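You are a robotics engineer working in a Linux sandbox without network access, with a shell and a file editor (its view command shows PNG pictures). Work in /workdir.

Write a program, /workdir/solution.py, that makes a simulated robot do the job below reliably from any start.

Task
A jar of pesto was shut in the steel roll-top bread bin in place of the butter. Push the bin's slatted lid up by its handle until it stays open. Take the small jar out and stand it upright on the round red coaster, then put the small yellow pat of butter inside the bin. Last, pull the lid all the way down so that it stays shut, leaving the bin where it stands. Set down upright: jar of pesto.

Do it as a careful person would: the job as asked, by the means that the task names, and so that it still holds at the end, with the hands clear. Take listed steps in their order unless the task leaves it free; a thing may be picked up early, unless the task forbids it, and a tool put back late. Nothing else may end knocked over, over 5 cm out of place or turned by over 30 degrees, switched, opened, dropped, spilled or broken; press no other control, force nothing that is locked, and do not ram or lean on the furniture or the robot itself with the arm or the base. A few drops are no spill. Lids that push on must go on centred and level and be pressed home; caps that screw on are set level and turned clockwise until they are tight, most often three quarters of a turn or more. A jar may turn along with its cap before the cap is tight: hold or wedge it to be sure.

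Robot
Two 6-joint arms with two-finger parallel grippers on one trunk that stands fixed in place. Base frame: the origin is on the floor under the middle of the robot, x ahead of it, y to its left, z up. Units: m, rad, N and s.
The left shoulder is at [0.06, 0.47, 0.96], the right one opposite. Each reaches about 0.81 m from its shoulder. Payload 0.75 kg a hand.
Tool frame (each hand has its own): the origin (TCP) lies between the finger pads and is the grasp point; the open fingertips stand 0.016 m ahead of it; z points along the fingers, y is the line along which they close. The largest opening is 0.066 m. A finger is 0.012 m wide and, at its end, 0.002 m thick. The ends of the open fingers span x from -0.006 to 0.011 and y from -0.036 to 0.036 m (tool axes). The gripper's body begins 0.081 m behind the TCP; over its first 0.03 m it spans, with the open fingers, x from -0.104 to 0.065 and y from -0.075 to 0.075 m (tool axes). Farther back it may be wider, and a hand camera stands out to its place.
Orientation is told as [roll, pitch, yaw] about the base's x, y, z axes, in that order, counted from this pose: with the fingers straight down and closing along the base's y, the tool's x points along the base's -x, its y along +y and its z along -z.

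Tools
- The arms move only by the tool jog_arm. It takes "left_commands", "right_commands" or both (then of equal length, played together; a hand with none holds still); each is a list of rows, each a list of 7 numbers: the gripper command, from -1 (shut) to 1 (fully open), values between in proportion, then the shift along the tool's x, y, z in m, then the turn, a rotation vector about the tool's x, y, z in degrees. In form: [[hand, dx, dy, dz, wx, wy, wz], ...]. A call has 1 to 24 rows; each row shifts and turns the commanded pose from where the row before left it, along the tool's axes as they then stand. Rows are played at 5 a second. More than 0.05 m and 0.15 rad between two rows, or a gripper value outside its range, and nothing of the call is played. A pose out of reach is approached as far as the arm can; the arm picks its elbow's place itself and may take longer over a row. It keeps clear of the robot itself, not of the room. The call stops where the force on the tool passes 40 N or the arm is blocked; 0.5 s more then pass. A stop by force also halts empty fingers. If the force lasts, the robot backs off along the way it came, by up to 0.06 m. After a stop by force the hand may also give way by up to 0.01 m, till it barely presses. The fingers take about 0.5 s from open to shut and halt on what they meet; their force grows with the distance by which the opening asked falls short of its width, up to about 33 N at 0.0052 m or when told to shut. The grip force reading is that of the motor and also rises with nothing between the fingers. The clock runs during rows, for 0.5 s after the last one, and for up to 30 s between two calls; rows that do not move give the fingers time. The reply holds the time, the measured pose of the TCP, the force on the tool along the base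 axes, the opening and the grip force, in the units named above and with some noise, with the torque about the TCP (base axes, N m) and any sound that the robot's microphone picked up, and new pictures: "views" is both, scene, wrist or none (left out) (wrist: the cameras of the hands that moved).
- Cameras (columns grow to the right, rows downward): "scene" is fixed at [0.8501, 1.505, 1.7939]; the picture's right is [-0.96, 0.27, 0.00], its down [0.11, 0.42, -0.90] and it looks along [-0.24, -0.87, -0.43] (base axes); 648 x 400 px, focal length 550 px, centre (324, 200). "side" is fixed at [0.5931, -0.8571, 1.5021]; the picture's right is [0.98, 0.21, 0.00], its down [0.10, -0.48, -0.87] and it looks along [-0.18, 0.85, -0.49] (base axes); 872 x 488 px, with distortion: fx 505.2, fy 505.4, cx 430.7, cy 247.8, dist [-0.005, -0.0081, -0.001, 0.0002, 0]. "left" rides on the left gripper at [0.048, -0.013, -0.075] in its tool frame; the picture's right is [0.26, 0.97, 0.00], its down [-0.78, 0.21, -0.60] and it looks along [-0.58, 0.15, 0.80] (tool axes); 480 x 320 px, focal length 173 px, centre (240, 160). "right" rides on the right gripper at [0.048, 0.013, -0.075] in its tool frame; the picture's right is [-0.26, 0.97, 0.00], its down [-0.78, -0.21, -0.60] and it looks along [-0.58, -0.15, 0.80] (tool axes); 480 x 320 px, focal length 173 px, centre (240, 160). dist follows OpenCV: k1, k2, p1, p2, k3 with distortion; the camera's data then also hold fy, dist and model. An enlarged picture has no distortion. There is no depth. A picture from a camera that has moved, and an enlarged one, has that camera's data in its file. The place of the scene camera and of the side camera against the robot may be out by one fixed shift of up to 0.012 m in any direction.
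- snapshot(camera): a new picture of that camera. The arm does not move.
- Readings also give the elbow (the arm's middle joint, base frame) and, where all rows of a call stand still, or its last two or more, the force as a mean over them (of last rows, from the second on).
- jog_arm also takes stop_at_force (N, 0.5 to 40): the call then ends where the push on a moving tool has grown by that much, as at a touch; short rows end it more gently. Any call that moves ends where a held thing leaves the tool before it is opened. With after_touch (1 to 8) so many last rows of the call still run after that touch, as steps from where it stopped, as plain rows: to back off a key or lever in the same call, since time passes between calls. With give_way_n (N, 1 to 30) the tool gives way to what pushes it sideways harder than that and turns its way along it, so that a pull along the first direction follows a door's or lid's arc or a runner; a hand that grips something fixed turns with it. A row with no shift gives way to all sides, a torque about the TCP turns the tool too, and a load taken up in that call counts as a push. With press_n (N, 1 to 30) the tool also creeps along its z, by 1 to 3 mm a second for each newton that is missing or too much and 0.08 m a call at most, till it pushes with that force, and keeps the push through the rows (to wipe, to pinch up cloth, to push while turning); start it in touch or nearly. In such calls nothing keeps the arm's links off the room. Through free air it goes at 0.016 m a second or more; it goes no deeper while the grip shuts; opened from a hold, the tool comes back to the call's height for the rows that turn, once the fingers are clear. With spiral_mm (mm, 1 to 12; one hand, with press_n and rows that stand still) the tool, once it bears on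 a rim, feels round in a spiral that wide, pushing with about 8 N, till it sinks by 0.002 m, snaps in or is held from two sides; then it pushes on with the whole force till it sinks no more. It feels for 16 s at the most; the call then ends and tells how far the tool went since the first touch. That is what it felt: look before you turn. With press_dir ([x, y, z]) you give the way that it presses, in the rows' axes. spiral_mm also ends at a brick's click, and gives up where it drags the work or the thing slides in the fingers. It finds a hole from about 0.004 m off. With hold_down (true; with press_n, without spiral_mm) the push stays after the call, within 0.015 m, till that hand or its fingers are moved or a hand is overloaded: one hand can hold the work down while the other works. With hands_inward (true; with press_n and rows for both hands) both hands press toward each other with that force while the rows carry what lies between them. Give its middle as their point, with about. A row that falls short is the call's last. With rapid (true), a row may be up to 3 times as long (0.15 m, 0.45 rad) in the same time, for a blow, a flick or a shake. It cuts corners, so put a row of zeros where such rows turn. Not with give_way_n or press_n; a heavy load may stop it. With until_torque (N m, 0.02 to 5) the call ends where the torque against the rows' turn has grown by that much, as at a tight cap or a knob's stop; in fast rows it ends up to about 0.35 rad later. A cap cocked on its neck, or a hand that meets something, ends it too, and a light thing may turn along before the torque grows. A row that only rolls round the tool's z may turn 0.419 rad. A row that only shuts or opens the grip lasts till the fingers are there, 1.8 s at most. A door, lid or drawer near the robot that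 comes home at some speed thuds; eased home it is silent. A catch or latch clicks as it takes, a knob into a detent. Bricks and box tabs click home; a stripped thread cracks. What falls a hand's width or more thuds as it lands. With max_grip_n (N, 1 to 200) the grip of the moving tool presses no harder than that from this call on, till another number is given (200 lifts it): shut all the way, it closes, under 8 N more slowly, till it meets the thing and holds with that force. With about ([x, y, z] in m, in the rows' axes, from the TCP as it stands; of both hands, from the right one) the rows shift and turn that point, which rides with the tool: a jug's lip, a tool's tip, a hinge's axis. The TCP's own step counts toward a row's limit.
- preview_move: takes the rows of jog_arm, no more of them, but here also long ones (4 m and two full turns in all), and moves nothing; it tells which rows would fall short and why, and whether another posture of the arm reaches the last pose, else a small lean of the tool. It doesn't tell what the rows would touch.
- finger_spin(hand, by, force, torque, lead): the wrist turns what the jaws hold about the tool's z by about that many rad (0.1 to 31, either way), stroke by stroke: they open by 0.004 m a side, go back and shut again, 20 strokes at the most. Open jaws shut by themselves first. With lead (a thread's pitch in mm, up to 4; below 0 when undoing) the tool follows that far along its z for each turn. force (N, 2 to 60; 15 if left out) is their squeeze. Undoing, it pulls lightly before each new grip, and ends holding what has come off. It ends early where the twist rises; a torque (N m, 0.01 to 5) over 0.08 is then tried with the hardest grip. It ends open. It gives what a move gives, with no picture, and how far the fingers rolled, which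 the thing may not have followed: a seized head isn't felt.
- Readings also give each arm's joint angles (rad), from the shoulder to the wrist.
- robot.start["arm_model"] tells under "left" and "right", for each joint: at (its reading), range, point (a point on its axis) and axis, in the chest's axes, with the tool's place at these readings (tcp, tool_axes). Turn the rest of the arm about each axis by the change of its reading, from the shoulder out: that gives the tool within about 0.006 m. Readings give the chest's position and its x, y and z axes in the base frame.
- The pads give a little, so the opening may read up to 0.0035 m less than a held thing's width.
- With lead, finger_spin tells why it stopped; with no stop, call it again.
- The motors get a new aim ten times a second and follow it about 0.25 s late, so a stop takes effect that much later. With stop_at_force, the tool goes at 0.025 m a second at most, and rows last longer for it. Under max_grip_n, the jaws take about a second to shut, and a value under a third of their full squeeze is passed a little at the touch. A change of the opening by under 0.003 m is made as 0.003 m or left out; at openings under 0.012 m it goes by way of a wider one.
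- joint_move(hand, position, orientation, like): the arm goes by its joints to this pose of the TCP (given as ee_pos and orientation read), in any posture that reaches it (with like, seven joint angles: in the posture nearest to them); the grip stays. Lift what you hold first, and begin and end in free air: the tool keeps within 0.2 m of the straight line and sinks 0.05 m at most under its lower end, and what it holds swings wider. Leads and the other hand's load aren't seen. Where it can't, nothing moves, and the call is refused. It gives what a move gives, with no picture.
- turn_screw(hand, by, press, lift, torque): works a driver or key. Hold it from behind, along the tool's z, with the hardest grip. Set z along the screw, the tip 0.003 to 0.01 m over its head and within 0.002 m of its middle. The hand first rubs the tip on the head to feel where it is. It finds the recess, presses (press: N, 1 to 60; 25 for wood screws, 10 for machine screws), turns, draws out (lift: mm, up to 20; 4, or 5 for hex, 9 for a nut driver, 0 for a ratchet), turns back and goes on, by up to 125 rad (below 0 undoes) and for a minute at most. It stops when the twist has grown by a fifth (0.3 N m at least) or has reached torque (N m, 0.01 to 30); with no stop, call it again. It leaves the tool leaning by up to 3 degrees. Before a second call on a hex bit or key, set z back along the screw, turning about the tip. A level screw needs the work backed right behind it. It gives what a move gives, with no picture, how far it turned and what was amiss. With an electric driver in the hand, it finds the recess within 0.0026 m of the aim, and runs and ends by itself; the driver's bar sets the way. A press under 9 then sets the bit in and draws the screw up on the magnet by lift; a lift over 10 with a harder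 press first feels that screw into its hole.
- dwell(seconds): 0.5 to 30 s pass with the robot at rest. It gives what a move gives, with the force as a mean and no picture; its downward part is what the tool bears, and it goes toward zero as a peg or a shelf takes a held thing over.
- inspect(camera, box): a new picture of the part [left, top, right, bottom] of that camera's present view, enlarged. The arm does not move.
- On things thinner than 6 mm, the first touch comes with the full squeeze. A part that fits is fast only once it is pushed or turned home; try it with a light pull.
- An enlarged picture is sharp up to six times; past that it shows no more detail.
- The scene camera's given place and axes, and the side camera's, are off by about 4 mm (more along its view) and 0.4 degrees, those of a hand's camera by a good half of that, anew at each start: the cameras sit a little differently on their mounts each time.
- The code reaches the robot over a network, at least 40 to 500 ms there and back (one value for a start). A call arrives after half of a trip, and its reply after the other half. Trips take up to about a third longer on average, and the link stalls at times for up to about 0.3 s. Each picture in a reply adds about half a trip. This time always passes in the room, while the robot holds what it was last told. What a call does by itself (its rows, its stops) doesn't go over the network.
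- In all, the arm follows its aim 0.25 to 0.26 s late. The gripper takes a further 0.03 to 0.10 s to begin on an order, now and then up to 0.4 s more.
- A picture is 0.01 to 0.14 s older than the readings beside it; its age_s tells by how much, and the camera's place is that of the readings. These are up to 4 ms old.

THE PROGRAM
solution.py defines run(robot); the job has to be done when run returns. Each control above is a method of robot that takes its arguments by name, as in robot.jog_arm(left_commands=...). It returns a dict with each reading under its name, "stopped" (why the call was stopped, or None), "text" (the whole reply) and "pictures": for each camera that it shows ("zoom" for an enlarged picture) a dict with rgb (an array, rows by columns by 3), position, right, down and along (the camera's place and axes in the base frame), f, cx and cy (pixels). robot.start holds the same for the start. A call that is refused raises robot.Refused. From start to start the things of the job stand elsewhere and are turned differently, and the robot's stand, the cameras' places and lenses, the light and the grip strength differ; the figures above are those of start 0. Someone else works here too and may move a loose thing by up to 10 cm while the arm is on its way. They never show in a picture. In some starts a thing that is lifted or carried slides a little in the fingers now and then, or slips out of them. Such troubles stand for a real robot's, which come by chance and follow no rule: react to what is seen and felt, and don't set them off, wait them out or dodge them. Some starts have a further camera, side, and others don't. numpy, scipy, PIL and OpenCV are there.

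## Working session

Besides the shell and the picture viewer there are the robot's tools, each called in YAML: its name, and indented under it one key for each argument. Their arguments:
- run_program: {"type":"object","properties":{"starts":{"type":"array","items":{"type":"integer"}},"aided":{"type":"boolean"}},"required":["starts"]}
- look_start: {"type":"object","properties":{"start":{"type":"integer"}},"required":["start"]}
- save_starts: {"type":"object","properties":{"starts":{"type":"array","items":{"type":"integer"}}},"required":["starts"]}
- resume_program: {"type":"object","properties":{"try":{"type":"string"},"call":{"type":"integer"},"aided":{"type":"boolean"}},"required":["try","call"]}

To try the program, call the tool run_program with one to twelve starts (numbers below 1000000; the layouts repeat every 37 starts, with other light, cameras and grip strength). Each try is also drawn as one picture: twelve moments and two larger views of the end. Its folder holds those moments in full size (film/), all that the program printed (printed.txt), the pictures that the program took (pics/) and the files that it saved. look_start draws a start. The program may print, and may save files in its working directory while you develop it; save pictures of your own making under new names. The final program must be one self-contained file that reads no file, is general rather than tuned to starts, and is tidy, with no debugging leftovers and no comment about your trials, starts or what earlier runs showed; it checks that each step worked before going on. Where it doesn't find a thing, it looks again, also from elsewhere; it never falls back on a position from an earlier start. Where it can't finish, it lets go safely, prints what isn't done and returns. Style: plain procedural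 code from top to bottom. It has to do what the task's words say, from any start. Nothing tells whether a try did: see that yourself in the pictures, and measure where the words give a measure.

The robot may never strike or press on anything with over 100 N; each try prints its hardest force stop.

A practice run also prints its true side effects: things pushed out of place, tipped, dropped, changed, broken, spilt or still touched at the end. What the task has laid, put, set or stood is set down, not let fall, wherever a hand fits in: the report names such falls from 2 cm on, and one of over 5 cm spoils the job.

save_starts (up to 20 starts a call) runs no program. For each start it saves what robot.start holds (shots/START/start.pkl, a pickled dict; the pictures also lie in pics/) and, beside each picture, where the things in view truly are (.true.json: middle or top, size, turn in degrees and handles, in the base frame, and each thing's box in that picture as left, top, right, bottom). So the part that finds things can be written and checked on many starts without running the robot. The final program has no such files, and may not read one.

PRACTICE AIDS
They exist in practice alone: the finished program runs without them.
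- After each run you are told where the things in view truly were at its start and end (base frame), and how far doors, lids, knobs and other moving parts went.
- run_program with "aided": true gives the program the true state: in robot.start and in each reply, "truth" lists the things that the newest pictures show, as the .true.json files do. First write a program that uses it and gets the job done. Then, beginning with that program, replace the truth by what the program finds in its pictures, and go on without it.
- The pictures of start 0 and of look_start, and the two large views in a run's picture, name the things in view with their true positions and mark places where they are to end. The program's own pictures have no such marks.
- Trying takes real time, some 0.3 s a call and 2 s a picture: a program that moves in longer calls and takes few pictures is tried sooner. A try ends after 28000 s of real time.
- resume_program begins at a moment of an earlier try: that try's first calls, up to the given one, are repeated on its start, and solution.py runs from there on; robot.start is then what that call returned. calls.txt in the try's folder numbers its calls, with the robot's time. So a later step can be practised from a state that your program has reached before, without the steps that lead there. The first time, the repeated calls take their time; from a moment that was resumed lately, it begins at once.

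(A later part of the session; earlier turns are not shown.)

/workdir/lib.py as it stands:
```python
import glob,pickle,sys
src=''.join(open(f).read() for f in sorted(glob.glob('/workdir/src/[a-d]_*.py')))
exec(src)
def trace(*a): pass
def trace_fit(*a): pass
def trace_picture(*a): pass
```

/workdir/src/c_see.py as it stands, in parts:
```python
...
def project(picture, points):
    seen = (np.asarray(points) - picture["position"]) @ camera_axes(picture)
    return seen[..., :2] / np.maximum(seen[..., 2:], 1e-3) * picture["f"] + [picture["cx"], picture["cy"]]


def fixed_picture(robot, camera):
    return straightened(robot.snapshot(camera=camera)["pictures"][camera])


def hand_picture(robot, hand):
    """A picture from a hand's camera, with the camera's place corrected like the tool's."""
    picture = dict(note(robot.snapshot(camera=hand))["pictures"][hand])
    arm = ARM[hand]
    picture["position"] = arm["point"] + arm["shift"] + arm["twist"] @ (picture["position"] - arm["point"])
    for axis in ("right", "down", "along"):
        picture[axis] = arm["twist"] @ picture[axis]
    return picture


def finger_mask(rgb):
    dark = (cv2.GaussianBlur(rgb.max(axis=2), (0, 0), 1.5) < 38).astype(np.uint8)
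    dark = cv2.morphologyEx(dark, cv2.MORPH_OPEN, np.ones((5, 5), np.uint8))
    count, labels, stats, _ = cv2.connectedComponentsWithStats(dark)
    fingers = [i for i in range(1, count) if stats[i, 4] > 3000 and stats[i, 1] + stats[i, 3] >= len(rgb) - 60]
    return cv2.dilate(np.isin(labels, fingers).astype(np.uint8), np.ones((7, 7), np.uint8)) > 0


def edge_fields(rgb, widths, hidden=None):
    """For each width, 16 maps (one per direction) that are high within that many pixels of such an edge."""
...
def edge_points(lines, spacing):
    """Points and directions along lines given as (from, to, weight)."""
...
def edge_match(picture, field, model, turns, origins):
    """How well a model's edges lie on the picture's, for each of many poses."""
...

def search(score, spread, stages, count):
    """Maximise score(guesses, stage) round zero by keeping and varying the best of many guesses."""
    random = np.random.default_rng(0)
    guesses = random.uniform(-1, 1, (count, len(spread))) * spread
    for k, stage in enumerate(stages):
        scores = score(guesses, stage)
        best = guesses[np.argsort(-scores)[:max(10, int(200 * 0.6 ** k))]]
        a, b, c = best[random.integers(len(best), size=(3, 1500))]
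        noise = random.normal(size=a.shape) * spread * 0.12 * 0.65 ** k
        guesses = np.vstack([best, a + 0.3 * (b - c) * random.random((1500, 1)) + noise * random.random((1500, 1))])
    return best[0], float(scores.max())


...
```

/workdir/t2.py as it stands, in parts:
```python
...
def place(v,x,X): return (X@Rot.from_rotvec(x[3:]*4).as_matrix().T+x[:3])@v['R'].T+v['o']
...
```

```bash
cd /workdir; mkdir -p old; cp -r src old/src1; cat > src/a_base.py <<'E'
"""Open the bread bin, stand its jar on the coaster, put the butter in, shut the lid."""
import cv2
import numpy as np
from scipy.ndimage import gaussian_filter1d, map_coordinates
from scipy.optimize import least_squares
from scipy.spatial.transform import Rotation

# The bin's own frame: origin on the counter under the hinge's middle, x to the back, y along the hinge.
COUNTER = 0.91
HINGE = np.array([0.0, 0.0, 0.134])
BAR = np.array([-0.144, 0.0, 0.032])
SEAMS = np.array([[-123.5, -120.2, -114, -103.7, -89.2, -70.5, -52.3, -30, -6], [0] * 9,
                  [10, 33.4, 56.8, 77.6, 96.2, 111.5, 122.8, 131, 133.5]]).T / 1000
BIN_FLOOR = 0.006
LID_OPEN = np.radians(105)
JAR_RADIUS, JAR_HEIGHT = 0.025, 0.07
COASTER_RADIUS, COASTER_HEIGHT = 0.045, 0.005
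BUTTER = np.array([0.03, 0.024, 0.014])

SHOULDER = {"left": np.array([0.06, 0.47, 0.96]), "right": np.array([0.06, -0.47, 0.96])}
SIDE = {"left": -1, "right": 1}
UPPER_ARM, FOREARM, HAND, ELBOW_KINK = 0.3058, 0.3, 0.1997, 0.1958
TOOL_DOWN = np.diag([-1.0, 1.0, -1.0])
TOOL_AHEAD = np.array([[0.0, 0.0, 1.0], [0.0, 1.0, 0.0], [-1.0, 0.0, 0.0]])
WIDEST = 0.066
UP = np.array([0.0, 0.0, 1.0])

# What the pictures of the bin have taught so far, and its covariance: the bin's x, y and heading,
# the lid's angle, then for each arm the errors of its six joint readings and of its camera's place.
KNOWN = np.zeros(22)
DOUBT = np.zeros((22, 22))
LID = 3
JOINTS = {"left": slice(4, 10), "right": slice(13, 19)}
LENS = {"left": slice(10, 13), "right": slice(19, 22)}

ARM = {"left": {}, "right": {}}
THINGS = {}


# ---------------------------------------------------------------- geometry

def rot(vector):
    return Rotation.from_rotvec(vector).as_matrix()


def rotvec(matrix):
    return Rotation.from_matrix(matrix).as_rotvec()


def norm(vector):
    return float(np.linalg.norm(vector))


def columns(*values):
    return np.stack(np.broadcast_arrays(*values), axis=-1)


def tool_axes(heading, pitch, roll=0.0):
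    """Fingers pointing along `heading`, `pitch` below level and closing level if not rolled (degrees)."""
    return Rotation.from_euler("ZYZ", columns(heading, pitch + 90, roll), degrees=True).as_matrix()


def heading_to(hand, point):
    way = point - SHOULDER[hand]
    return np.degrees(np.arctan2(way[..., 1], way[..., 0]))


def bin_pose():
    return np.r_[KNOWN[:2], COUNTER], rot(KNOWN[2] * UP)


def from_bin(points):
    origin, axes = bin_pose()
    return np.asarray(points) @ axes.T + origin


def to_bin(points):
    origin, axes = bin_pose()
    return (np.asarray(points) - origin) @ axes


def with_lid(points, angle):
    """Where points of the shut lid are once it is turned up by `angle`."""
    return (np.asarray(points) - HINGE) @ rot([0, angle, 0]).T + HINGE


def forward(hand, q):
    side = SIDE[hand]
    waist = rot([0, 0, side * q[0]])
    elbow = SHOULDER[hand] + waist @ rot([0, q[1] + ELBOW_KINK, 0]) @ (UPPER_ARM * UP)
    forearm = waist @ rot([0, q[1] + q[2] - np.pi / 2, 0])
    axes = forearm @ rot([side * q[3], 0, 0]) @ rot([0, q[4], 0]) @ rot([side * q[5], 0, 0]) @ TOOL_AHEAD
    return elbow + FOREARM * forearm[:, 0] + HAND * axes[:, 2], axes


def inverse(hand, points, axes):
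    """Joint angles for tool poses; the elbow comes out straight where a pose is out of reach."""
    side = SIDE[hand]
    x, y, z = (points - HAND * axes[..., 2] - SHOULDER[hand]).T
    bend = np.arccos(np.clip((x * x + y * y + z * z - UPPER_ARM ** 2 - FOREARM ** 2) / (2 * UPPER_ARM * FOREARM), -1, 1))
    waist, elbow = np.arctan2(y, x), bend + ELBOW_KINK
    shoulder = (np.arctan2(np.hypot(x, y), z) - ELBOW_KINK
                - np.arctan2(FOREARM * np.sin(bend), UPPER_ARM + FOREARM * np.cos(bend)))
    forearm = Rotation.from_euler("ZY", columns(waist, shoulder + elbow - np.pi / 2))
    m = forearm.inv().as_matrix() @ axes @ TOOL_AHEAD.T
    return columns(side * waist, shoulder, elbow, side * np.arctan2(m[..., 1, 0], -m[..., 2, 0]),
                   np.arccos(np.clip(m[..., 0, 0], -1, 1)), side * np.arctan2(m[..., 0, 1], m[..., 0, 2]))


def between(first, last, shares):
    """Poses at these shares of the straight way from one pose to another."""
    turns = rot(np.outer(shares, rotvec(last[1] @ first[1].T)))
    return first[0] + np.outer(shares, last[0] - first[0]), turns @ first[1]


def search(score, spread, stages, count, brood=1500):
    """Maximise score(guesses, stage) round zero by keeping and varying the best of many guesses."""
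    random = np.random.default_rng(0)
    guesses = random.uniform(-1, 1, (count, len(spread))) * spread
    for k, stage in enumerate(stages):
        scores = score(guesses, stage)
        best = guesses[np.argsort(-scores)[:max(5, int(brood / 7.5 * 0.6 ** k))]]
        a, b, c = best[random.integers(len(best), size=(3, brood))]
        noise = random.normal(size=a.shape) * spread * 0.12 * 0.65 ** k
        guesses = np.vstack([best, a + 0.3 * (b - c) * random.random((brood, 1)) + noise * random.random((brood, 1))])
    return best[0], float(scores.max())


E
cat > src/b_move.py <<'E'
# ---------------------------------------------------------------- moving the arms

def note(reply):
    """Keep the newest readings of both arms."""
    for hand, arm in ARM.items():
        if hand + "_ee_pos" in reply:
            axes = Rotation.from_euler("xyz", reply[hand + "_orientation"]).as_matrix() @ TOOL_DOWN
            arm.update(read=(np.array(reply[hand + "_ee_pos"]), axes), opening=reply[hand + "_opening"])
    return reply


def begin(robot):
    note(robot.start)
    for arm in ARM.values():
        arm.update(aim=arm["read"], home=arm["read"], grip=1.0, lead=np.zeros(6), bias=np.zeros(6))
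    THINGS.clear()
    KNOWN[:] = 0
    DOUBT[:] = np.diag(np.r_[np.zeros(4), np.tile([0.016, 0.012, 0.014, 0.04, 0.03, 0.04, 0.002, 0.002, 0.002], 2)] ** 2)


def true_joints(hand):
    return inverse(hand, *ARM[hand]["read"]) + KNOWN[JOINTS[hand]]


def true_pose(hand):
    return forward(hand, true_joints(hand))


def lead_for(q, way):
    """How far soft joints have to be told past q to get there against sag and friction, moving that way."""
    lever = UPPER_ARM * np.sin(q[1] + ELBOW_KINK) + FOREARM / 2 * np.sin(q[1] + q[2]) + 0.025
    friction = np.array([0.002, 0.0095 + 0.027 * lever, 0.004, 0.001, 0.002, 0.001])
    sag = np.array([0, 0.085 * lever - 0.0065, 0, 0, 0, 0])
    return way * friction - sag


def play(robot, hand, aims, **options):
    """Send commanded poses as rows. Returns why the arm was stopped, or None."""
    arm = ARM[hand]
    rows = []
    for point, axes in aims:
        last_point, last_axes = arm["aim"]
        shift, turn = point - last_point, rotvec(last_axes.T @ axes)
        parts = int(max(norm(shift) / 0.048, norm(turn) / 0.145)) + 1
        for k in range(parts):
            step = (last_axes @ rot(turn * k / parts)).T @ shift / parts
            rows.append([float(v) for v in (arm["grip"], *step, *np.degrees(turn / parts))])
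        arm["aim"] = point, axes
    for part in np.array_split(rows, -(-len(rows) // 24)):
        reply = note(robot.jog_arm(**{hand + "_commands": part.tolist()}, **options))
        if reply["stopped"]:
            trace("stopped", hand, reply["stopped"])
            arm["aim"] = arm["read"]
            return reply["stopped"]
    return None


def travel(robot, hand, poses, speed=0.12, free=True):
    """Go along straight lines through true poses. Returns why the arm was stopped, or None."""
    arm = ARM[hand]
    pose, q = true_pose(hand), true_joints(hand)
    start, turned_at, path = q, q.copy(), []
    for goal in poses:
        qs = np.unwrap(np.vstack([q, inverse(hand, *between(pose, goal, np.linspace(0, 1, 25)))]), axis=0)[1:]
        stretch = np.clip((qs[1:, 2:3] - 0.3) / 0.8, 0.3, 1.0)
        joint_time = (np.abs(np.diff(qs, axis=0)) / stretch / [0.5, 0.35, 0.5, 0.8, 0.7, 0.9]).max(axis=1)
        clock = np.r_[0, np.cumsum(np.maximum(joint_time, norm(goal[0] - pose[0]) / 24 / speed) + 1e-6)]
        for t in np.linspace(0, clock[-1], int(clock[-1] / 0.2) + 2)[1:]:
            path.append(np.array([np.interp(t, clock, column) for column in qs.T]))
        pose, q = goal, qs[-1]
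    aims = []
    for q in path:
        moved = np.abs(q - turned_at) > 0.002
        arm["lead"][moved] = np.sign(q - turned_at)[moved]
        turned_at[moved] = q[moved]
        aims.append(forward(hand, q - KNOWN[JOINTS[hand]] + lead_for(q, arm["lead"]) + arm["bias"]))
    stopped = play(robot, hand, aims + aims[-1:])
    if free and not stopped:
        now = true_joints(hand)
        error = (q - now + np.pi) % (2 * np.pi) - np.pi
        learnt = (np.abs(now - start) > 0.003) | (error * arm["lead"] > 0.002)
        arm["bias"] = np.clip(arm["bias"] + 0.7 * error * learnt, -0.02, 0.02)
    return stopped


def move(robot, hand, poses, speed=0.12, within=0.012):
    """Travel through free air and close in on the last pose. True if the tool got there."""
    for attempt in range(4):
        stopped = travel(robot, hand, poses, speed)
        here = true_pose(hand)[0]
        trace("move", hand, attempt, np.round((here - poses[-1][0]) * 1000, 1))
        if not stopped and norm(here - poses[-1][0]) < within:
            return True
        nearest = int(np.argmin([norm(point - here) for point, _ in poses])) if stopped else len(poses) - 1
        poses, speed = poses[nearest:], speed / 2 if stopped else speed
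    return not stopped and norm(here - poses[-1][0]) < within + 0.006


def set_fingers(robot, hand, width, force=200):
    """Open or shut the fingers with the arm at rest. Returns the opening that is read then."""
    arm = ARM[hand]
    arm["grip"] = 2 * width / WIDEST - 1
    play(robot, hand, [arm["aim"]] * (3 if force == 200 else 7), max_grip_n=force)
    return arm["opening"]


E
python3 - <<'E'
s=open('/workdir/src/c_see.py').read()
a=s.index('def hand_picture'); b=s.index('def finger_mask')
s=s[:a]+'''def hand_picture(robot, hand):
    """A picture from a hand's camera, with the camera's place corrected like the tool's."""
    picture = dict(note(robot.snapshot(camera=hand))["pictures"][hand])
    (read_point, read_axes), (point, axes) = ARM[hand]["read"], true_pose(hand)
    picture["position"] = point + axes @ (read_axes.T @ (picture["position"] - read_point) + KNOWN[LENS[hand]])
    for axis in ("right", "down", "along"):
        picture[axis] = axes @ read_axes.T @ picture[axis]
    picture["hidden"] = finger_mask(picture["rgb"])
    return picture


'''+s[b:]
a=s.index('def search(')
s=s[:a]+'''def edge_offsets(picture, spots, across, reach):
    """How far from each spot the nearest strong edge or thin line lies, looking `across`; NaN where none does."""
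    steps, sideways = np.arange(-reach - 2, reach + 2.1, 0.5), np.arange(-3, 4)
    grid = (spots[:, None, None] - 0.5 + across[:, None, None] * steps[:, None, None]
            + (across[:, ::-1] * [1, -1])[:, None, None] * sideways[:, None])
    tone = np.where(picture["hidden"], np.nan, np.sqrt(picture["rgb"].mean(axis=2) + 8))
    profile = map_coordinates(tone, [grid[..., 1], grid[..., 0]], order=1, cval=np.nan).mean(axis=2)
    energy = gaussian_filter1d(np.nan_to_num(profile[:, 2:] - profile[:, :-2]) ** 2, 2.2, axis=1)
    peak = np.argmax((energy * np.exp(-0.5 * (steps[1:-1] / reach) ** 2))[:, 1:-1], axis=1)
    before, top, after = (energy[np.arange(len(peak)), peak + k] for k in range(3))
    offsets = steps[peak + 2] + 0.25 * np.clip((before - after) / np.minimum(before - 2 * top + after, -1e-9), -2, 2)
    return np.where(np.isfinite(profile).all(axis=1) & (top > 0.01) & (np.abs(offsets) < reach), offsets, np.nan)


# ---------------------------------------------------------------- seeing the bin

def lid_lines(eye, angle):
    """The edges of the lid and its handle that show from `eye`, in the bin's frame."""
    eye = with_lid(eye, -angle)
    half = np.array([0, 0.186, 0])
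    outward = np.cross(np.diff(SEAMS, axis=0), [0, 1, 0])
    sight = (eye - SEAMS[:8]) * [1, 0, 1]
    facing = (sight * outward).sum(axis=1) / np.linalg.norm(sight, axis=1) / np.linalg.norm(outward, axis=1)
    shows = facing > 0.15 if angle < 0.5 else facing < -0.15
    lines = [(SEAMS[i] - half, SEAMS[i] + half, 1) for i in range(9) if shows[min(i, 7)] and shows[max(i - 1, 0)]]
    lines += [(SEAMS[i] + s * half, SEAMS[i + 1] + s * half, 3) for i in range(8) for s in (-1, 1)
              if shows[i] or eye[1] * s > 0.25]
    if facing[0] > -0.1:
        for first, last in (([0, -0.038, 0], [0, 0.038, 0]), ([0.008, -0.05, 0], [0.02, -0.05, 0]),
                            ([0.008, 0.05, 0], [0.02, 0.05, 0])):
            first, last = BAR + first, BAR + last
            flank = np.cross(last - first, eye - first)
            lines += [(first + s * flank / norm(flank), last + s * flank / norm(flank), 2) for s in (-0.0045, 0.0045)]
    return [(with_lid(first, angle), with_lid(last, angle), weight) for first, last, weight in lines]


def body_lines(eye, angle):
    """The edges of the bin's body that show from `eye`, in the bin's frame."""
    lines = [([-0.1205, -0.18, 0.002], [-0.1205, 0.18, 0.002], 0.3)]
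    if angle < 0.5 and eye[2] > 0.127 + 0.3 * abs(eye[0]):
        lines += [([x, -0.178, 0.125], [x, 0.178, 0.125], 1) for x in (0.013, 0.112)]
        lines += [([0.01, y, 0.125], [0.112, y, 0.125], 2) for y in (-0.182, 0.182)]
    for y in (-0.182, 0.182):
        if eye[1] * np.sign(y) > 0.3:
            lines += [([0.112, y, 0], [0.112, y, 0.125], 1), ([-0.116, y, 0], [0.112, y, 0], 1)]
    return lines


def bin_in_fixed_picture(picture):
    """The shut bin's origin and heading as one fixed camera sees it, and how well that fits."""
    ahead = np.array([0.58, 0.0, COUNTER])
    eye = picture["position"] - ahead
    model = edge_points(lid_lines(eye, 0.0) + body_lines(eye, 0.0), 0.025)
    widths = np.maximum(np.array([5, 5, 4, 3, 3, 2, 2, 2]) / 1000 * picture["f"] / norm(eye), 1.0)

    def score(guesses, field):
        return edge_match(picture, field, model, rot(guesses * UP), ahead + guesses * [1, 1, 0])

    best, fit = search(score, np.array([0.18, 0.45, 0.45]), edge_fields(picture["rgb"], widths), 60000)
    return best + ahead * [1, 1, 0], fit


def find_bin(robot):
    """Find the shut bin with the fixed cameras, trusting each most across its line of sight."""
    pictures = [fixed_picture(robot, camera) for camera in ("scene", "side") if camera in robot.start["pictures"]]
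    found = [(*bin_in_fixed_picture(picture), picture["position"]) for picture in pictures]
    best = max(found, key=lambda one: one[1])[0]
    found = [(pose, eye) for pose, fit, eye in found if fit > 0.22 and norm((pose - best)[:2]) < 0.06]
    if not found:
        return False
    trust = []
    for pose, eye in found:
        sight = np.r_[pose[:2], COUNTER] - eye
        across = np.eye(3) - np.outer(sight, sight) / (sight @ sight)
        across[2, :] = across[:, 2] = 0
        trust.append(across / 0.012 ** 2 + np.diag([0, 0, 1 / 0.025 ** 2]))
    DOUBT[:4, :] = DOUBT[:, :4] = 0
    DOUBT[:3, :3] = np.linalg.inv(sum(trust))
    KNOWN[:4] = *DOUBT[:3, :3] @ sum(t @ pose for t, (pose, _) in zip(trust, found)), 0.0
    trace("bin", np.round(KNOWN[:3], 3), len(found))
    return True


def doubt_bin(shift, lid):
    """Allow for the bin having slid, and its lid having turned, by about so much."""
    DOUBT[:4, :4] += np.diag([shift, shift, 4 * shift, lid]) ** 2


def view_effect(hand, eye):
    """How a change of KNOWN shifts and turns the hand's camera against the bin, and turns the lid."""
    effect = np.zeros((7, len(KNOWN)))
    q = true_joints(hand)
    point, axes = forward(hand, q)
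    for k, change in enumerate(1e-5 * np.eye(6)):
        moved_point, moved_axes = forward(hand, q + change)
        turn = rotvec(moved_axes @ axes.T)
        effect[:6, JOINTS[hand].start + k] = np.r_[moved_point - point + np.cross(turn, eye - point), turn] / 1e-5
    effect[:3, LENS[hand]] = axes
    effect[:2, :2] = -np.eye(2)
    effect[:6, 2] = -np.r_[np.cross(UP, eye - bin_pose()[0]), UP]
    effect[6, LID] = 1
    return effect


def sight_on_bin(robot, hand):
    """Improve KNOWN from a picture of the bin by this hand's camera. False if the bin doesn't show in it."""
    picture = hand_picture(robot, hand)
    eye, (origin, axes) = picture["position"], bin_pose()
    effect = view_effect(hand, eye)
    doubt = effect @ DOUBT @ effect.T + np.diag([0.0007] * 3 + [0.005] * 3 + [0.002]) ** 2
    scale = np.linalg.cholesky(doubt)
    models = [edge_points(lines(to_bin(eye), KNOWN[LID]), 0.015) for lines in (body_lines, lid_lines)]
    counts = [points.shape[1] for points, _ in models]

    def poses(guesses):
        errors = guesses @ scale.T
        back = rot(-errors[:, 3:6])
        turns, origins = back @ axes, eye + np.einsum("nij,nj->ni", back, origin - eye - errors[:, :3])
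        lids = turns @ rot(np.outer(errors[:, 6], [0, 1, 0]))
        return (turns, origins), (lids, origins + (turns - lids) @ HINGE)

    def score(guesses, field):
        fits = [edge_match(picture, field, model, *pose) for model, pose in zip(models, poses(guesses))]
        return np.average(fits, axis=0, weights=counts) - 0.002 * (guesses ** 2).sum(axis=1)

    def pixels(guess, along=0.0):
        return np.vstack([project(picture, (points + along * ways).T @ turns[0].T + origins[0])
                          for (points, ways), (turns, origins) in zip(models, poses(guess[None]))])

    fields = edge_fields(picture["rgb"], [4, 3, 3, 2.5, 2, 2, 1.5, 1.5], picture["hidden"])
    guess, fit = search(score, np.full(7, 2.7), fields, 40000)
    for reach in (4, 4, 3, 3, 2.5, 2.5):
        spots = pixels(guess)
        across = (pixels(guess, 0.01) - spots)[:, ::-1] * [1, -1]
        across /= np.linalg.norm(across, axis=1, keepdims=True) + 1e-9
        offsets = edge_offsets(picture, spots, across, reach)
        slopes = np.array([((pixels(guess + change) - spots) * across).sum(axis=1) for change in 0.01 * np.eye(7)]) / 0.01
        weighted = slopes * np.nan_to_num(0.4 / (1 + (4 * offsets / reach) ** 2))
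        left_over = np.linalg.inv(np.eye(7) + weighted @ slopes.T)
        guess = guess + left_over @ (weighted @ np.nan_to_num(offsets) - guess)
    matched = int((np.abs(offsets) < 1).sum())
    trace_fit(picture, pixels(guess), offsets)
    trace("sight", hand, "fit %.2f matched %d of %d/%d, %.1f sigma" % (fit, matched, np.isfinite(offsets).sum(), len(offsets), norm(guess)))
    if fit < 0.2 or matched < 40 or norm(guess) > 6:
        return False
    gain = DOUBT @ effect.T @ np.linalg.inv(scale).T
    KNOWN[:] += gain @ guess
    DOUBT[:] -= gain @ (np.eye(7) - left_over) @ gain.T
    trace_known(hand)
    return True


'''
open('/workdir/src/c_see.py','w').write(s)
E
cat > c5.py <<'E'
from c3 import *
import lib
D,S=pickle.load(open('c3.pkl','rb'))
class R: pass
lib.trace=lambda *a: print('   ',*a) if a[0]=='bin' else MSG.append(a)
lib.trace_known=lambda h:None
for s in (0,7,20):
    L=pickle.load(open(f'runs/009_start{s}/log.pkl','rb'))
    r=R(); r.start=L[0][2]; r.snapshot=lambda camera: L[0][2]
    begin(r); find_bin(r)
    for d in D:
        if d['s']!=s: continue
        note(L[d['i']-1][2]); r.snapshot=lambda camera: L[d['i']][2]
        hand=d['hand']; MSG=[]
        def err():
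            p,A=true_pose(hand); g=d['g']
            return np.round(1000*(to_bin(p+A@KNOWN[LENS[hand]])-((d['point']+g[:3]-[0.0005,0,0.0035]-d['O'])@d['A'])),1),np.round(np.degrees(rotvec(bin_pose()[1].T@A@(d['A'].T@rot(g[3:])@d['axes']).T)),1)
        e0=err(); ok=sight_on_bin(r,hand)
        print(s,d['i'],hand[0],ok,MSG[0][2],*e0,'->',*err())
    print(np.round(KNOWN[:4],3),d['O'])
E
time python3 c5.py | awk 'NR<8 || (NR>16&&NR<24) || (NR>31 && NR<38) || NR>45' | head -60
```

```text
    bin [0.61  0.115 0.006] 2
0 3 l True fit 0.34 matched 128 of 147/278, 2.1 sigma [-11.1 -27.7  -1.8] [ 1.6 -0.9 -4.2] -> [ 1.   2.7 -0.8] [-0.1 -0.2 -0.6]
0 5 l True fit 0.29 matched 144 of 168/338, 1.3 sigma [ 2.9  6.7 -0.3] [-0.2 -1.2 -0.2] -> [ 0.9  3.7 -1. ] [-0.1 -0.2 -0.6]
0 7 l True fit 0.39 matched 185 of 243/414, 1.6 sigma [-1.4 -1.6  0.8] [ 0.   0.7 -0.6] -> [1.7 0.1 0.7] [0.2 0.6 0. ]
0 9 l True fit 0.37 matched 158 of 198/338, 0.8 sigma [1.2 1.7 0.4] [-0.   0.2 -0. ] -> [0.9 1.5 0.4] [-0.   0.2 -0.1]
0 11 l True fit 0.41 matched 215 of 267/414, 0.6 sigma [1.4 0.6 0.1] [-0.   0.3 -0.2] -> [1.4 0.5 0.3] [-0.   0.4 -0.2]
0 13 l True fit 0.29 matched 86 of 135/278, 0.9 sigma [ 1.4  1.8 -2. ] [-0.1 -0.9 -0.2] -> [ 1.3  1.7 -1.6] [-0.1 -0.9 -0.2]
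    bin [0.554 0.039 0.009] 2
7 3 l True fit 0.35 matched 140 of 170/278, 1.9 sigma [4.1 6.2 5.7] [ 3.5 -2.4 -3.7] -> [1.7 3.9 0.3] [-0.   0.1 -0.8]
7 5 l True fit 0.31 matched 150 of 173/338, 1.0 sigma [ 2.3  3.3 -1.2] [ 0.  -0.8 -0.4] -> [ 0.7  1.5 -1.2] [ 0.  -0.3 -0.3]
7 7 l True fit 0.39 matched 194 of 252/414, 1.2 sigma [-0.1  1.2 -1.7] [ 0.3  1.1 -0.5] -> [2.1 1.4 0.4] [ 0.1  0.7 -0.2]
7 9 l True fit 0.39 matched 166 of 212/338, 1.0 sigma [1.4 2.1 0.1] [ 0.1  0.3 -0.2] -> [1.  1.3 0.2] [ 0.1  0.2 -0.2]
7 11 l True fit 0.43 matched 233 of 281/414, 0.4 sigma [1.1 0.1 0.9] [ 0.1  0.4 -0.1] -> [ 1.  -0.1  1. ] [ 0.   0.4 -0.1]
7 13 l True fit 0.30 matched 88 of 116/243, 0.8 sigma [ 1.3  1.  -1. ] [-0.1 -0.5  0.1] -> [ 1.   0.7 -0.8] [-0.1 -0.5  0.1]
7 33 r True fit 0.41 matched 198 of 253/338, 1.7 sigma [ 6.4  1.6 -4.5] [ 2.6  2.1 -1.7] -> [-0.2  1.8  1. ] [-0.1  0.4 -0.4]
7 35 r True fit 0.37 matched 177 of 200/338, 0.7 sigma [0.3 2.5 0.7] [-0.1  0.5 -0.8] -> [0.4 2.6 1.3] [-0.2  0.5 -0.6]
7 37 r True fit 0.32 matched 139 of 183/338, 0.8 sigma [-0.1  1.9  2.9] [ 0.1  0.6 -0.7] -> [-0.4  2.   2.2] [-0.   0.5 -0.7]
7 39 r True fit 0.43 matched 165 of 231/338, 0.7 sigma [-0.5  2.8  1.3] [-0.1  0.4 -0.6] -> [-0.7  2.   0.9] [-0.1  0.3 -0.5]
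7 42 r True fit 0.41 matched 252 of 326/414, 1.0 sigma [0.4 1.8 2. ] [-0.4  0.6 -0.3] -> [0.6 2.2 2.6] [-0.4  0.7 -0.4]
7 44 r True fit 0.38 matched 159 of 202/338, 1.1 sigma [0.1 1.3 0.6] [-0.1  0.9 -0.5] -> [0.3 1.7 1.3] [-0.1  0.8 -0.5]
[0.558 0.048 0.    0.   ] [0.558 0.05  0.91 ]
    bin [0.557 0.043 0.003] 2
20 3 l True fit 0.36 matched 145 of 172/278, 0.9 sigma [-5.5  4.8  4.4] [ 0.  0. -2.] -> [1.8 4.3 1. ] [-0.1  0.5 -1. ]
20 5 l True fit 0.30 matched 152 of 172/338, 1.1 sigma [3.6 4.5 0.2] [-0.3 -0.2 -0.3] -> [2.  2.9 0.5] [-0.2  0.4 -0.5]
20 7 l True fit 0.39 matched 191 of 252/414, 0.9 sigma [2.4 1.6 0.9] [ 0.3  0.5 -0.1] -> [1.7 1.  0.9] [ 0.2  0.6 -0.1]
20 9 l True fit 0.38 matched 161 of 203/338, 1.0 sigma [1.1 3.9 2.3] [ 0.   0.3 -0.4] -> [0.8 3.7 2. ] [-0.   0.4 -0.5]
20 11 l True fit 0.44 matched 235 of 275/414, 0.7 sigma [1.7 1.6 0.5] [-0.   0.7 -0.4] -> [1.7 1.5 0.8] [-0.1  0.7 -0.3]
20 13 l True fit 0.31 matched 92 of 132/278, 1.2 sigma [ 5.7 -1.5 11.6] [ 1.3 -1.4 -2.4] -> [ 5.5 -2.2 12.4] [ 1.3 -1.4 -2.4]
20 15 l True fit 0.40 matched 263 of 292/414, 0.6 sigma [1.9 2.5 0.4] [-0.   0.4 -0.3] -> [1.8 2.4 0.4] [-0.1  0.4 -0.3]
20 17 l True fit 0.40 matched 192 of 256/414, 0.9 sigma [1.4 0.6 1.9] [ 0.1  0.8 -0.1] -> [1.5 0.7 1.9] [ 0.1  0.9 -0.1]
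20 19 l True fit 0.33 matched 155 of 166/338, 0.6 sigma [2.5 2.1 1. ] [-0.3  0.3 -0.3] -> [2.4 2.1 1. ] [-0.3  0.3 -0.3]
20 21 l True fit 0.44 matched 211 of 243/338, 0.4 sigma [1.1 2.  0.7] [-0.   0.5 -0.3] -> [1.1 1.9 0.7] [-0.   0.5 -0.3]
20 23 l True fit 0.45 matched 183 of 217/278, 0.7 sigma [-0.3  1.8  2.2] [-0.1  0.8 -0.4] -> [-0.2  1.7  2.3] [-0.1  0.8 -0.4]
20 25 l True fit 0.29 matched 134 of 165/338, 0.6 sigma [0.6 4.1 1.7] [-0.1  0.7 -0.8] -> [0.5 4.  1.6] [-0.1  0.7 -0.8]
20 27 l True fit 0.49 matched 320 of 382/414, 1.2 sigma [0.1 2.5 0.2] [-0.   0.6 -0.4] -> [0.4 2.3 0.5] [-0.   0.5 -0.3]
20 29 l True fit 0.43 matched 147 of 197/278, 0.9 sigma [0.3 1.5 1.4] [-0.1  0.9 -0.4] -> [0.5 1.6 1.4] [-0.1  0.9 -0.4]
20 33 r True fit 0.43 matched 182 of 227/338, 1.3 sigma [-0.2  6.4 -4.9] [-1.3  1.8  2.1] -> [1.2 0.4 1.5] [-0.   0.6 -0. ]
20 35 r True fit 0.36 matched 155 of 178/338, 1.4 sigma [1.1 1.2 4.1] [ 0.6  0.4 -0.1] -> [0.9 0.8 2.1] [ 0.2  0.5 -0.2]
20 37 r True fit 0.37 matched 165 of 205/338, 0.7 sigma [-0.2  0.2  2.6] [ 0.2  0.5 -0.2] -> [-0.   0.1  2.3] [ 0.1  0.6 -0.2]
20 39 r True fit 0.43 matched 171 of 228/338, 1.3 sigma [1.7 1.4 2.8] [ 0.1  0.7 -0.2] -> [0.5 1.  1.3] [-0.   0.6 -0.3]
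20 42 r True fit 0.42 matched 252 of 323/414, 0.7 sigma [1.5 0.6 1.7] [-0.1  0.5 -0.2] -> [1.8 0.7 1.9] [-0.1  0.6 -0.2]
20 44 r True fit 0.37 matched 134 of 173/338, 0.6 sigma [ 0.9 -0.4  1.2] [ 0.   0.7 -0.2] -> [1.  0.3 1.4] [ 0.   0.7 -0.2]
20 46 r True fit 0.36 matched 134 of 159/278, 1.2 sigma [1.1 1.4 0.9] [-0.3  0.4 -0.2] -> [0.6 1.5 0.8] [-0.2  0.3 -0.1]
20 48 r True fit 0.39 matched 123 of 170/278, 0.8 sigma [ 0.8 -0.2  1.6] [ 0.1  0.2 -0.1] -> [ 0.5 -0.3  1.1] [ 0.1  0.2 -0.1]
20 50 r True fit 0.34 matched 143 of 207/338, 0.7 sigma [ 1.1 -0.4  1.1] [-0.   0.7 -0.2] -> [ 1.  -0.1  1.2] [-0.   0.6 -0.2]
20 52 r True fit 0.38 matched 205 of 240/414, 0.6 sigma [0.9 1.2 1.8] [ 0.   0.7 -0.3] -> [0.9 1.2 1.8] [ 0.   0.7 -0.3]
20 54 r True fit 0.46 matched 243 of 293/414, 0.8 sigma [1.  1.1 1.3] [-0.1  0.8 -0.3] -> [1.1 1.1 1.3] [-0.1  0.8 -0.3]
20 56 r True fit 0.40 matched 162 of 179/278, 0.4 sigma [-0.5 -0.   1.8] [0.1 0.5 0. ] -> [-0.5  0.   1.7] [0.1 0.5 0. ]
20 58 r True fit 0.37 matched 173 of 255/414, 0.3 sigma [1.8 1.5 1.3] [-0.3  0.7 -0.3] -> [1.8 1.5 1.3] [-0.3  0.7 -0.3]
20 61 r True fit 0.37 matched 160 of 194/278, 0.5 sigma [0.2 1.  1.3] [ 0.1  0.4 -0.3] -> [0.2 1.  1.2] [ 0.1  0.4 -0.3]
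[ 0.551  0.047 -0.004  0.   ] [0.558 0.05  0.91 ]
real	0m29.649s
user	0m36.443s
sys	0m1.260s
```

```bash
cd /workdir; sed -n '/^def run/,/^import pickle/p' runs/008_start2/solution.py | head -50; python3 - <<'E'
import pickle,numpy as np
L=pickle.load(open('runs/008_start2/log.pkl','rb'))
for i,(m,k,r,s) in enumerate(L):
    for t in r.get('truth') or []:
        if t['name']=='bread bin lid': print(i,m,r.get('time_s',r.get('taken')),t['pivot'],t['now'],t['axis'][0],end=' | ')
print(L[1][2]['text'])
E
```

```text
def run(robot):
    begin(robot)
    find_bin(robot)
    L = _truth("bread bin lid"); trace("truth", L["pivot"], np.degrees(np.arctan2(-L["axis"][0], L["axis"][1])))
    look = from_bin([-0.23, 0.03, 0.17])
    move(robot, "left", [(look, tool_axes(heading_to("left", look) + 25, 62))])
    sight_on_bin(robot, "left", 0.03, 0.13)
    move(robot, "left", [(from_bin([-0.23, 0.03, 0.11]), handle_pose(0.0)[1] @ rot([0, -0.0, 0]) ), handle_pose(0, 0.05)], within=0.005)
    sight_on_bin(robot, "left", 0.012, 0.05)
    set_fingers(robot, "left", 0.034)
    move(robot, "left", [handle_pose(0, 0.03)], within=0.003)
    sight_on_bin(robot, "left", 0.006, 0.03)
    move(robot, "left", [handle_pose(0, 0.0)], 0.04, within=0.003)
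    sight_on_bin(robot, "left", 0.006, 0.03)
    trace("opening", set_fingers(robot, "left", 0.0, 6))
    for a, b in ((0, 25), (25, 50), (50, 75), (75, 90), (90, 103)):
        travel(robot, "left", handle_arc(np.radians(a), np.radians(b)), 0.07, free=False)
        r = note(robot.jog_arm(left_commands=[[-1, 0, 0, 0, 0, 0, 0]], views="both"))
        trace(b, "lid", _truth("bread bin lid")["now"], _truth("bread bin lid")["pivot"], np.round((true_pose("left")[0] - handle_pose(np.radians(b))[0]) * 1000, 1), r["left_wrist_force"], r["left_opening"], r["text"][r["text"].find("sound"):][:60])
    set_fingers(robot, "left", 0.02)
    move(robot, "left", [handle_pose(np.radians(103), 0.04, 0.003)], 0.04)
    robot.dwell(seconds=2)
    robot.snapshot(camera="scene"); robot.snapshot(camera="left")
    trace("lid", _truth("bread bin lid"))
    set_fingers(robot, "left", 0.066)
    p = from_bin([-0.24, 0.02, 0.2])
    move(robot, "left", [(from_bin([-0.2, 0.05, 0.3]), tool_axes(-25, 45, 40)), (p, tool_axes(-20, 55)), (from_bin([-0.2, -0.02, 0.12]), tool_axes(-20, 50))])
    robot.snapshot(camera="left")
    move(robot, "left", [(from_bin([-0.16, -0.03, 0.08]), tool_axes(-20, 35))])
    robot.snapshot(camera="left")
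    move(robot, "left", [(p, tool_axes(-20, 55)), ARM["left"]["home"]])
    move(robot, "right", [(from_bin([-0.22, -0.2, 0.17]), tool_axes(30, 50)), (from_bin([-0.2, -0.13, 0.12]), tool_axes(20, 45))])
    robot.snapshot(camera="right")
    move(robot, "right", [(from_bin([-0.15, -0.1, 0.08]), tool_axes(20, 30))])
    robot.snapshot(camera="right")
    for cam in ("scene", "side"):
        P = robot.start["pictures"][cam]
        u = project(P, from_bin([0, 0, 0.12])); r = 0.33 * P["f"] / norm(BIN["origin"] - P["position"])
        H, W = P["rgb"].shape[:2]
        robot.inspect(camera=cam, box=[max(0, int(u[0] - r)), max(0, int(u[1] - r * 0.7)), min(W, int(u[0] + r)), min(H, int(u[1] + r * 0.7))])
import pickle as _pickle
def run(robot):
    try:
        _run(_Spy(robot))
    finally:
        _pickle.dump(_LOG, open("log.pkl", "wb"))
0 start 0.0 [0.608, 0.15, 1.044] -0.0 0.0 | 1 jog_arm 4.8 [0.608, 0.15, 1.044] -0.0 0.0 | 2 snapshot  [0.608, 0.15, 1.044] -0.0 0.0 | 3 jog_arm 10.3 [0.608, 0.15, 1.044] -0.0 0.0 | 4 snapshot  [0.608, 0.15, 1.044] -0.0 0.0 | 5 jog_arm 12.2 [0.608, 0.15, 1.044] -0.0 0.0 | 6 jog_arm 13.4 [0.608, 0.15, 1.044] -0.0 0.0 | 7 snapshot  [0.608, 0.15, 1.044] -0.0 0.0 | 8 jog_arm 15.5 [0.608, 0.15, 1.044] -0.0 0.0 | 9 snapshot  [0.608, 0.15, 1.044] -0.0 0.0 | 10 jog_arm 19.8 [0.608, 0.15, 1.044] -0.0 0.0 | 11 jog_arm 22.6 [0.606, 0.152, 1.044] 22.2 0.01 | 12 jog_arm 23.4 [0.606, 0.152, 1.044] 22.3 0.01 | 13 jog_arm 26.2 [0.61, 0.153, 1.044] 45.7 0.02 | 14 jog_arm 27.0 [0.61, 0.153, 1.044] 45.8 0.02 | 15 jog_arm 29.9 [0.615, 0.155, 1.044] 69.0 0.03 | 16 jog_arm 30.7 [0.615, 0.155, 1.044] 69.1 0.03 | 17 jog_arm 32.8 [0.616, 0.154, 1.044] 83.7 0.02 | 18 jog_arm 33.5 [0.616, 0.154, 1.044] 83.9 0.02 | 19 jog_arm 35.2 [0.616, 0.154, 1.044] 95.7 0.02 | 20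 jog_arm 36.5 [0.616, 0.154, 1.044] 95.8 0.02 | 21 jog_arm 38.0 [0.617, 0.154, 1.044] 95.1 0.02 | 22 jog_arm 39.8 [0.617, 0.154, 1.044] 94.8 0.02 | 23 dwell 42.3 [0.617, 0.154, 1.044] 94.8 0.02 | 24 snapshot  [0.617, 0.154, 1.044] 94.8 0.02 | 25 snapshot  [0.617, 0.154, 1.044] 94.8 0.02 | 26 jog_arm 44.1 [0.617, 0.154, 1.044] 93.0 0.02 | 27 jog_arm 48.1 [0.617, 0.154, 1.044] 91.6 0.02 | 28 snapshot  [0.617, 0.154, 1.044] 91.6 0.02 | 29 jog_arm 50.1 [0.617, 0.154, 1.044] 91.6 0.02 | 30 snapshot  [0.617, 0.154, 1.044] 91.6 0.02 | 31 jog_arm 55.0 [0.617, 0.154, 1.044] 91.6 0.02 | 32 jog_arm 58.2 [0.617, 0.154, 1.044] 91.6 0.02 | 33 jog_arm 61.2 [0.617, 0.154, 1.044] 91.6 0.02 | 34 snapshot  [0.617, 0.154, 1.044] 91.6 0.02 | 35 jog_arm 62.7 [0.617, 0.154, 1.044] 91.6 0.02 | 36 snapshot  [0.617, 0.154, 1.044] 91.6 0.02 | 37 inspect None [0.617, 0.154, 1.044] 91.6 0.02 | 38 inspect None [0.617, 0.154, 1.044] 91.6 0.02 | time_s: 4.8
left_ee_pos: [0.3757, 0.1816, 1.0771]
left_orientation: [0.016, -0.482, -0.309]
left_wrist_force: [-6.8, 10.5, -4.7]
left_ft_torque: [0.22, 0.32, 0.07]
left_opening: 0.066
left_grasp_force: 0.2
left_joint angles: [0.86, -0.04, 0.0, 1.639, -0.284, 1.148, 0.62]
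left_elbow: [0.0909, 0.434, 1.2621]
right_ee_pos: [0.3005, -0.4697, 1.1587]
right_orientation: [0.001, 0.005, 0.002]
right_wrist_force: [0.1, -1.3, 1.1]
right_ft_torque: [0.01, 0.06, 0.05]
right_opening: 0.066
right_grasp_force: 0.0
right_joint angles: [0.0, -0.335, 0.0, 1.583, 0.002, 1.901, -0.002]
right_elbow: [0.0169, -0.47, 1.2629]
left joints allow a turn about the tool's z of: [3.665, -2.443]
chest position: [-0.0001, -0.0, 0.9599]
chest axes: [[1.0, 0.0, 0.0], [0.0, 1.0, 0.0], [0.0, 0.0, 1.0]]
```

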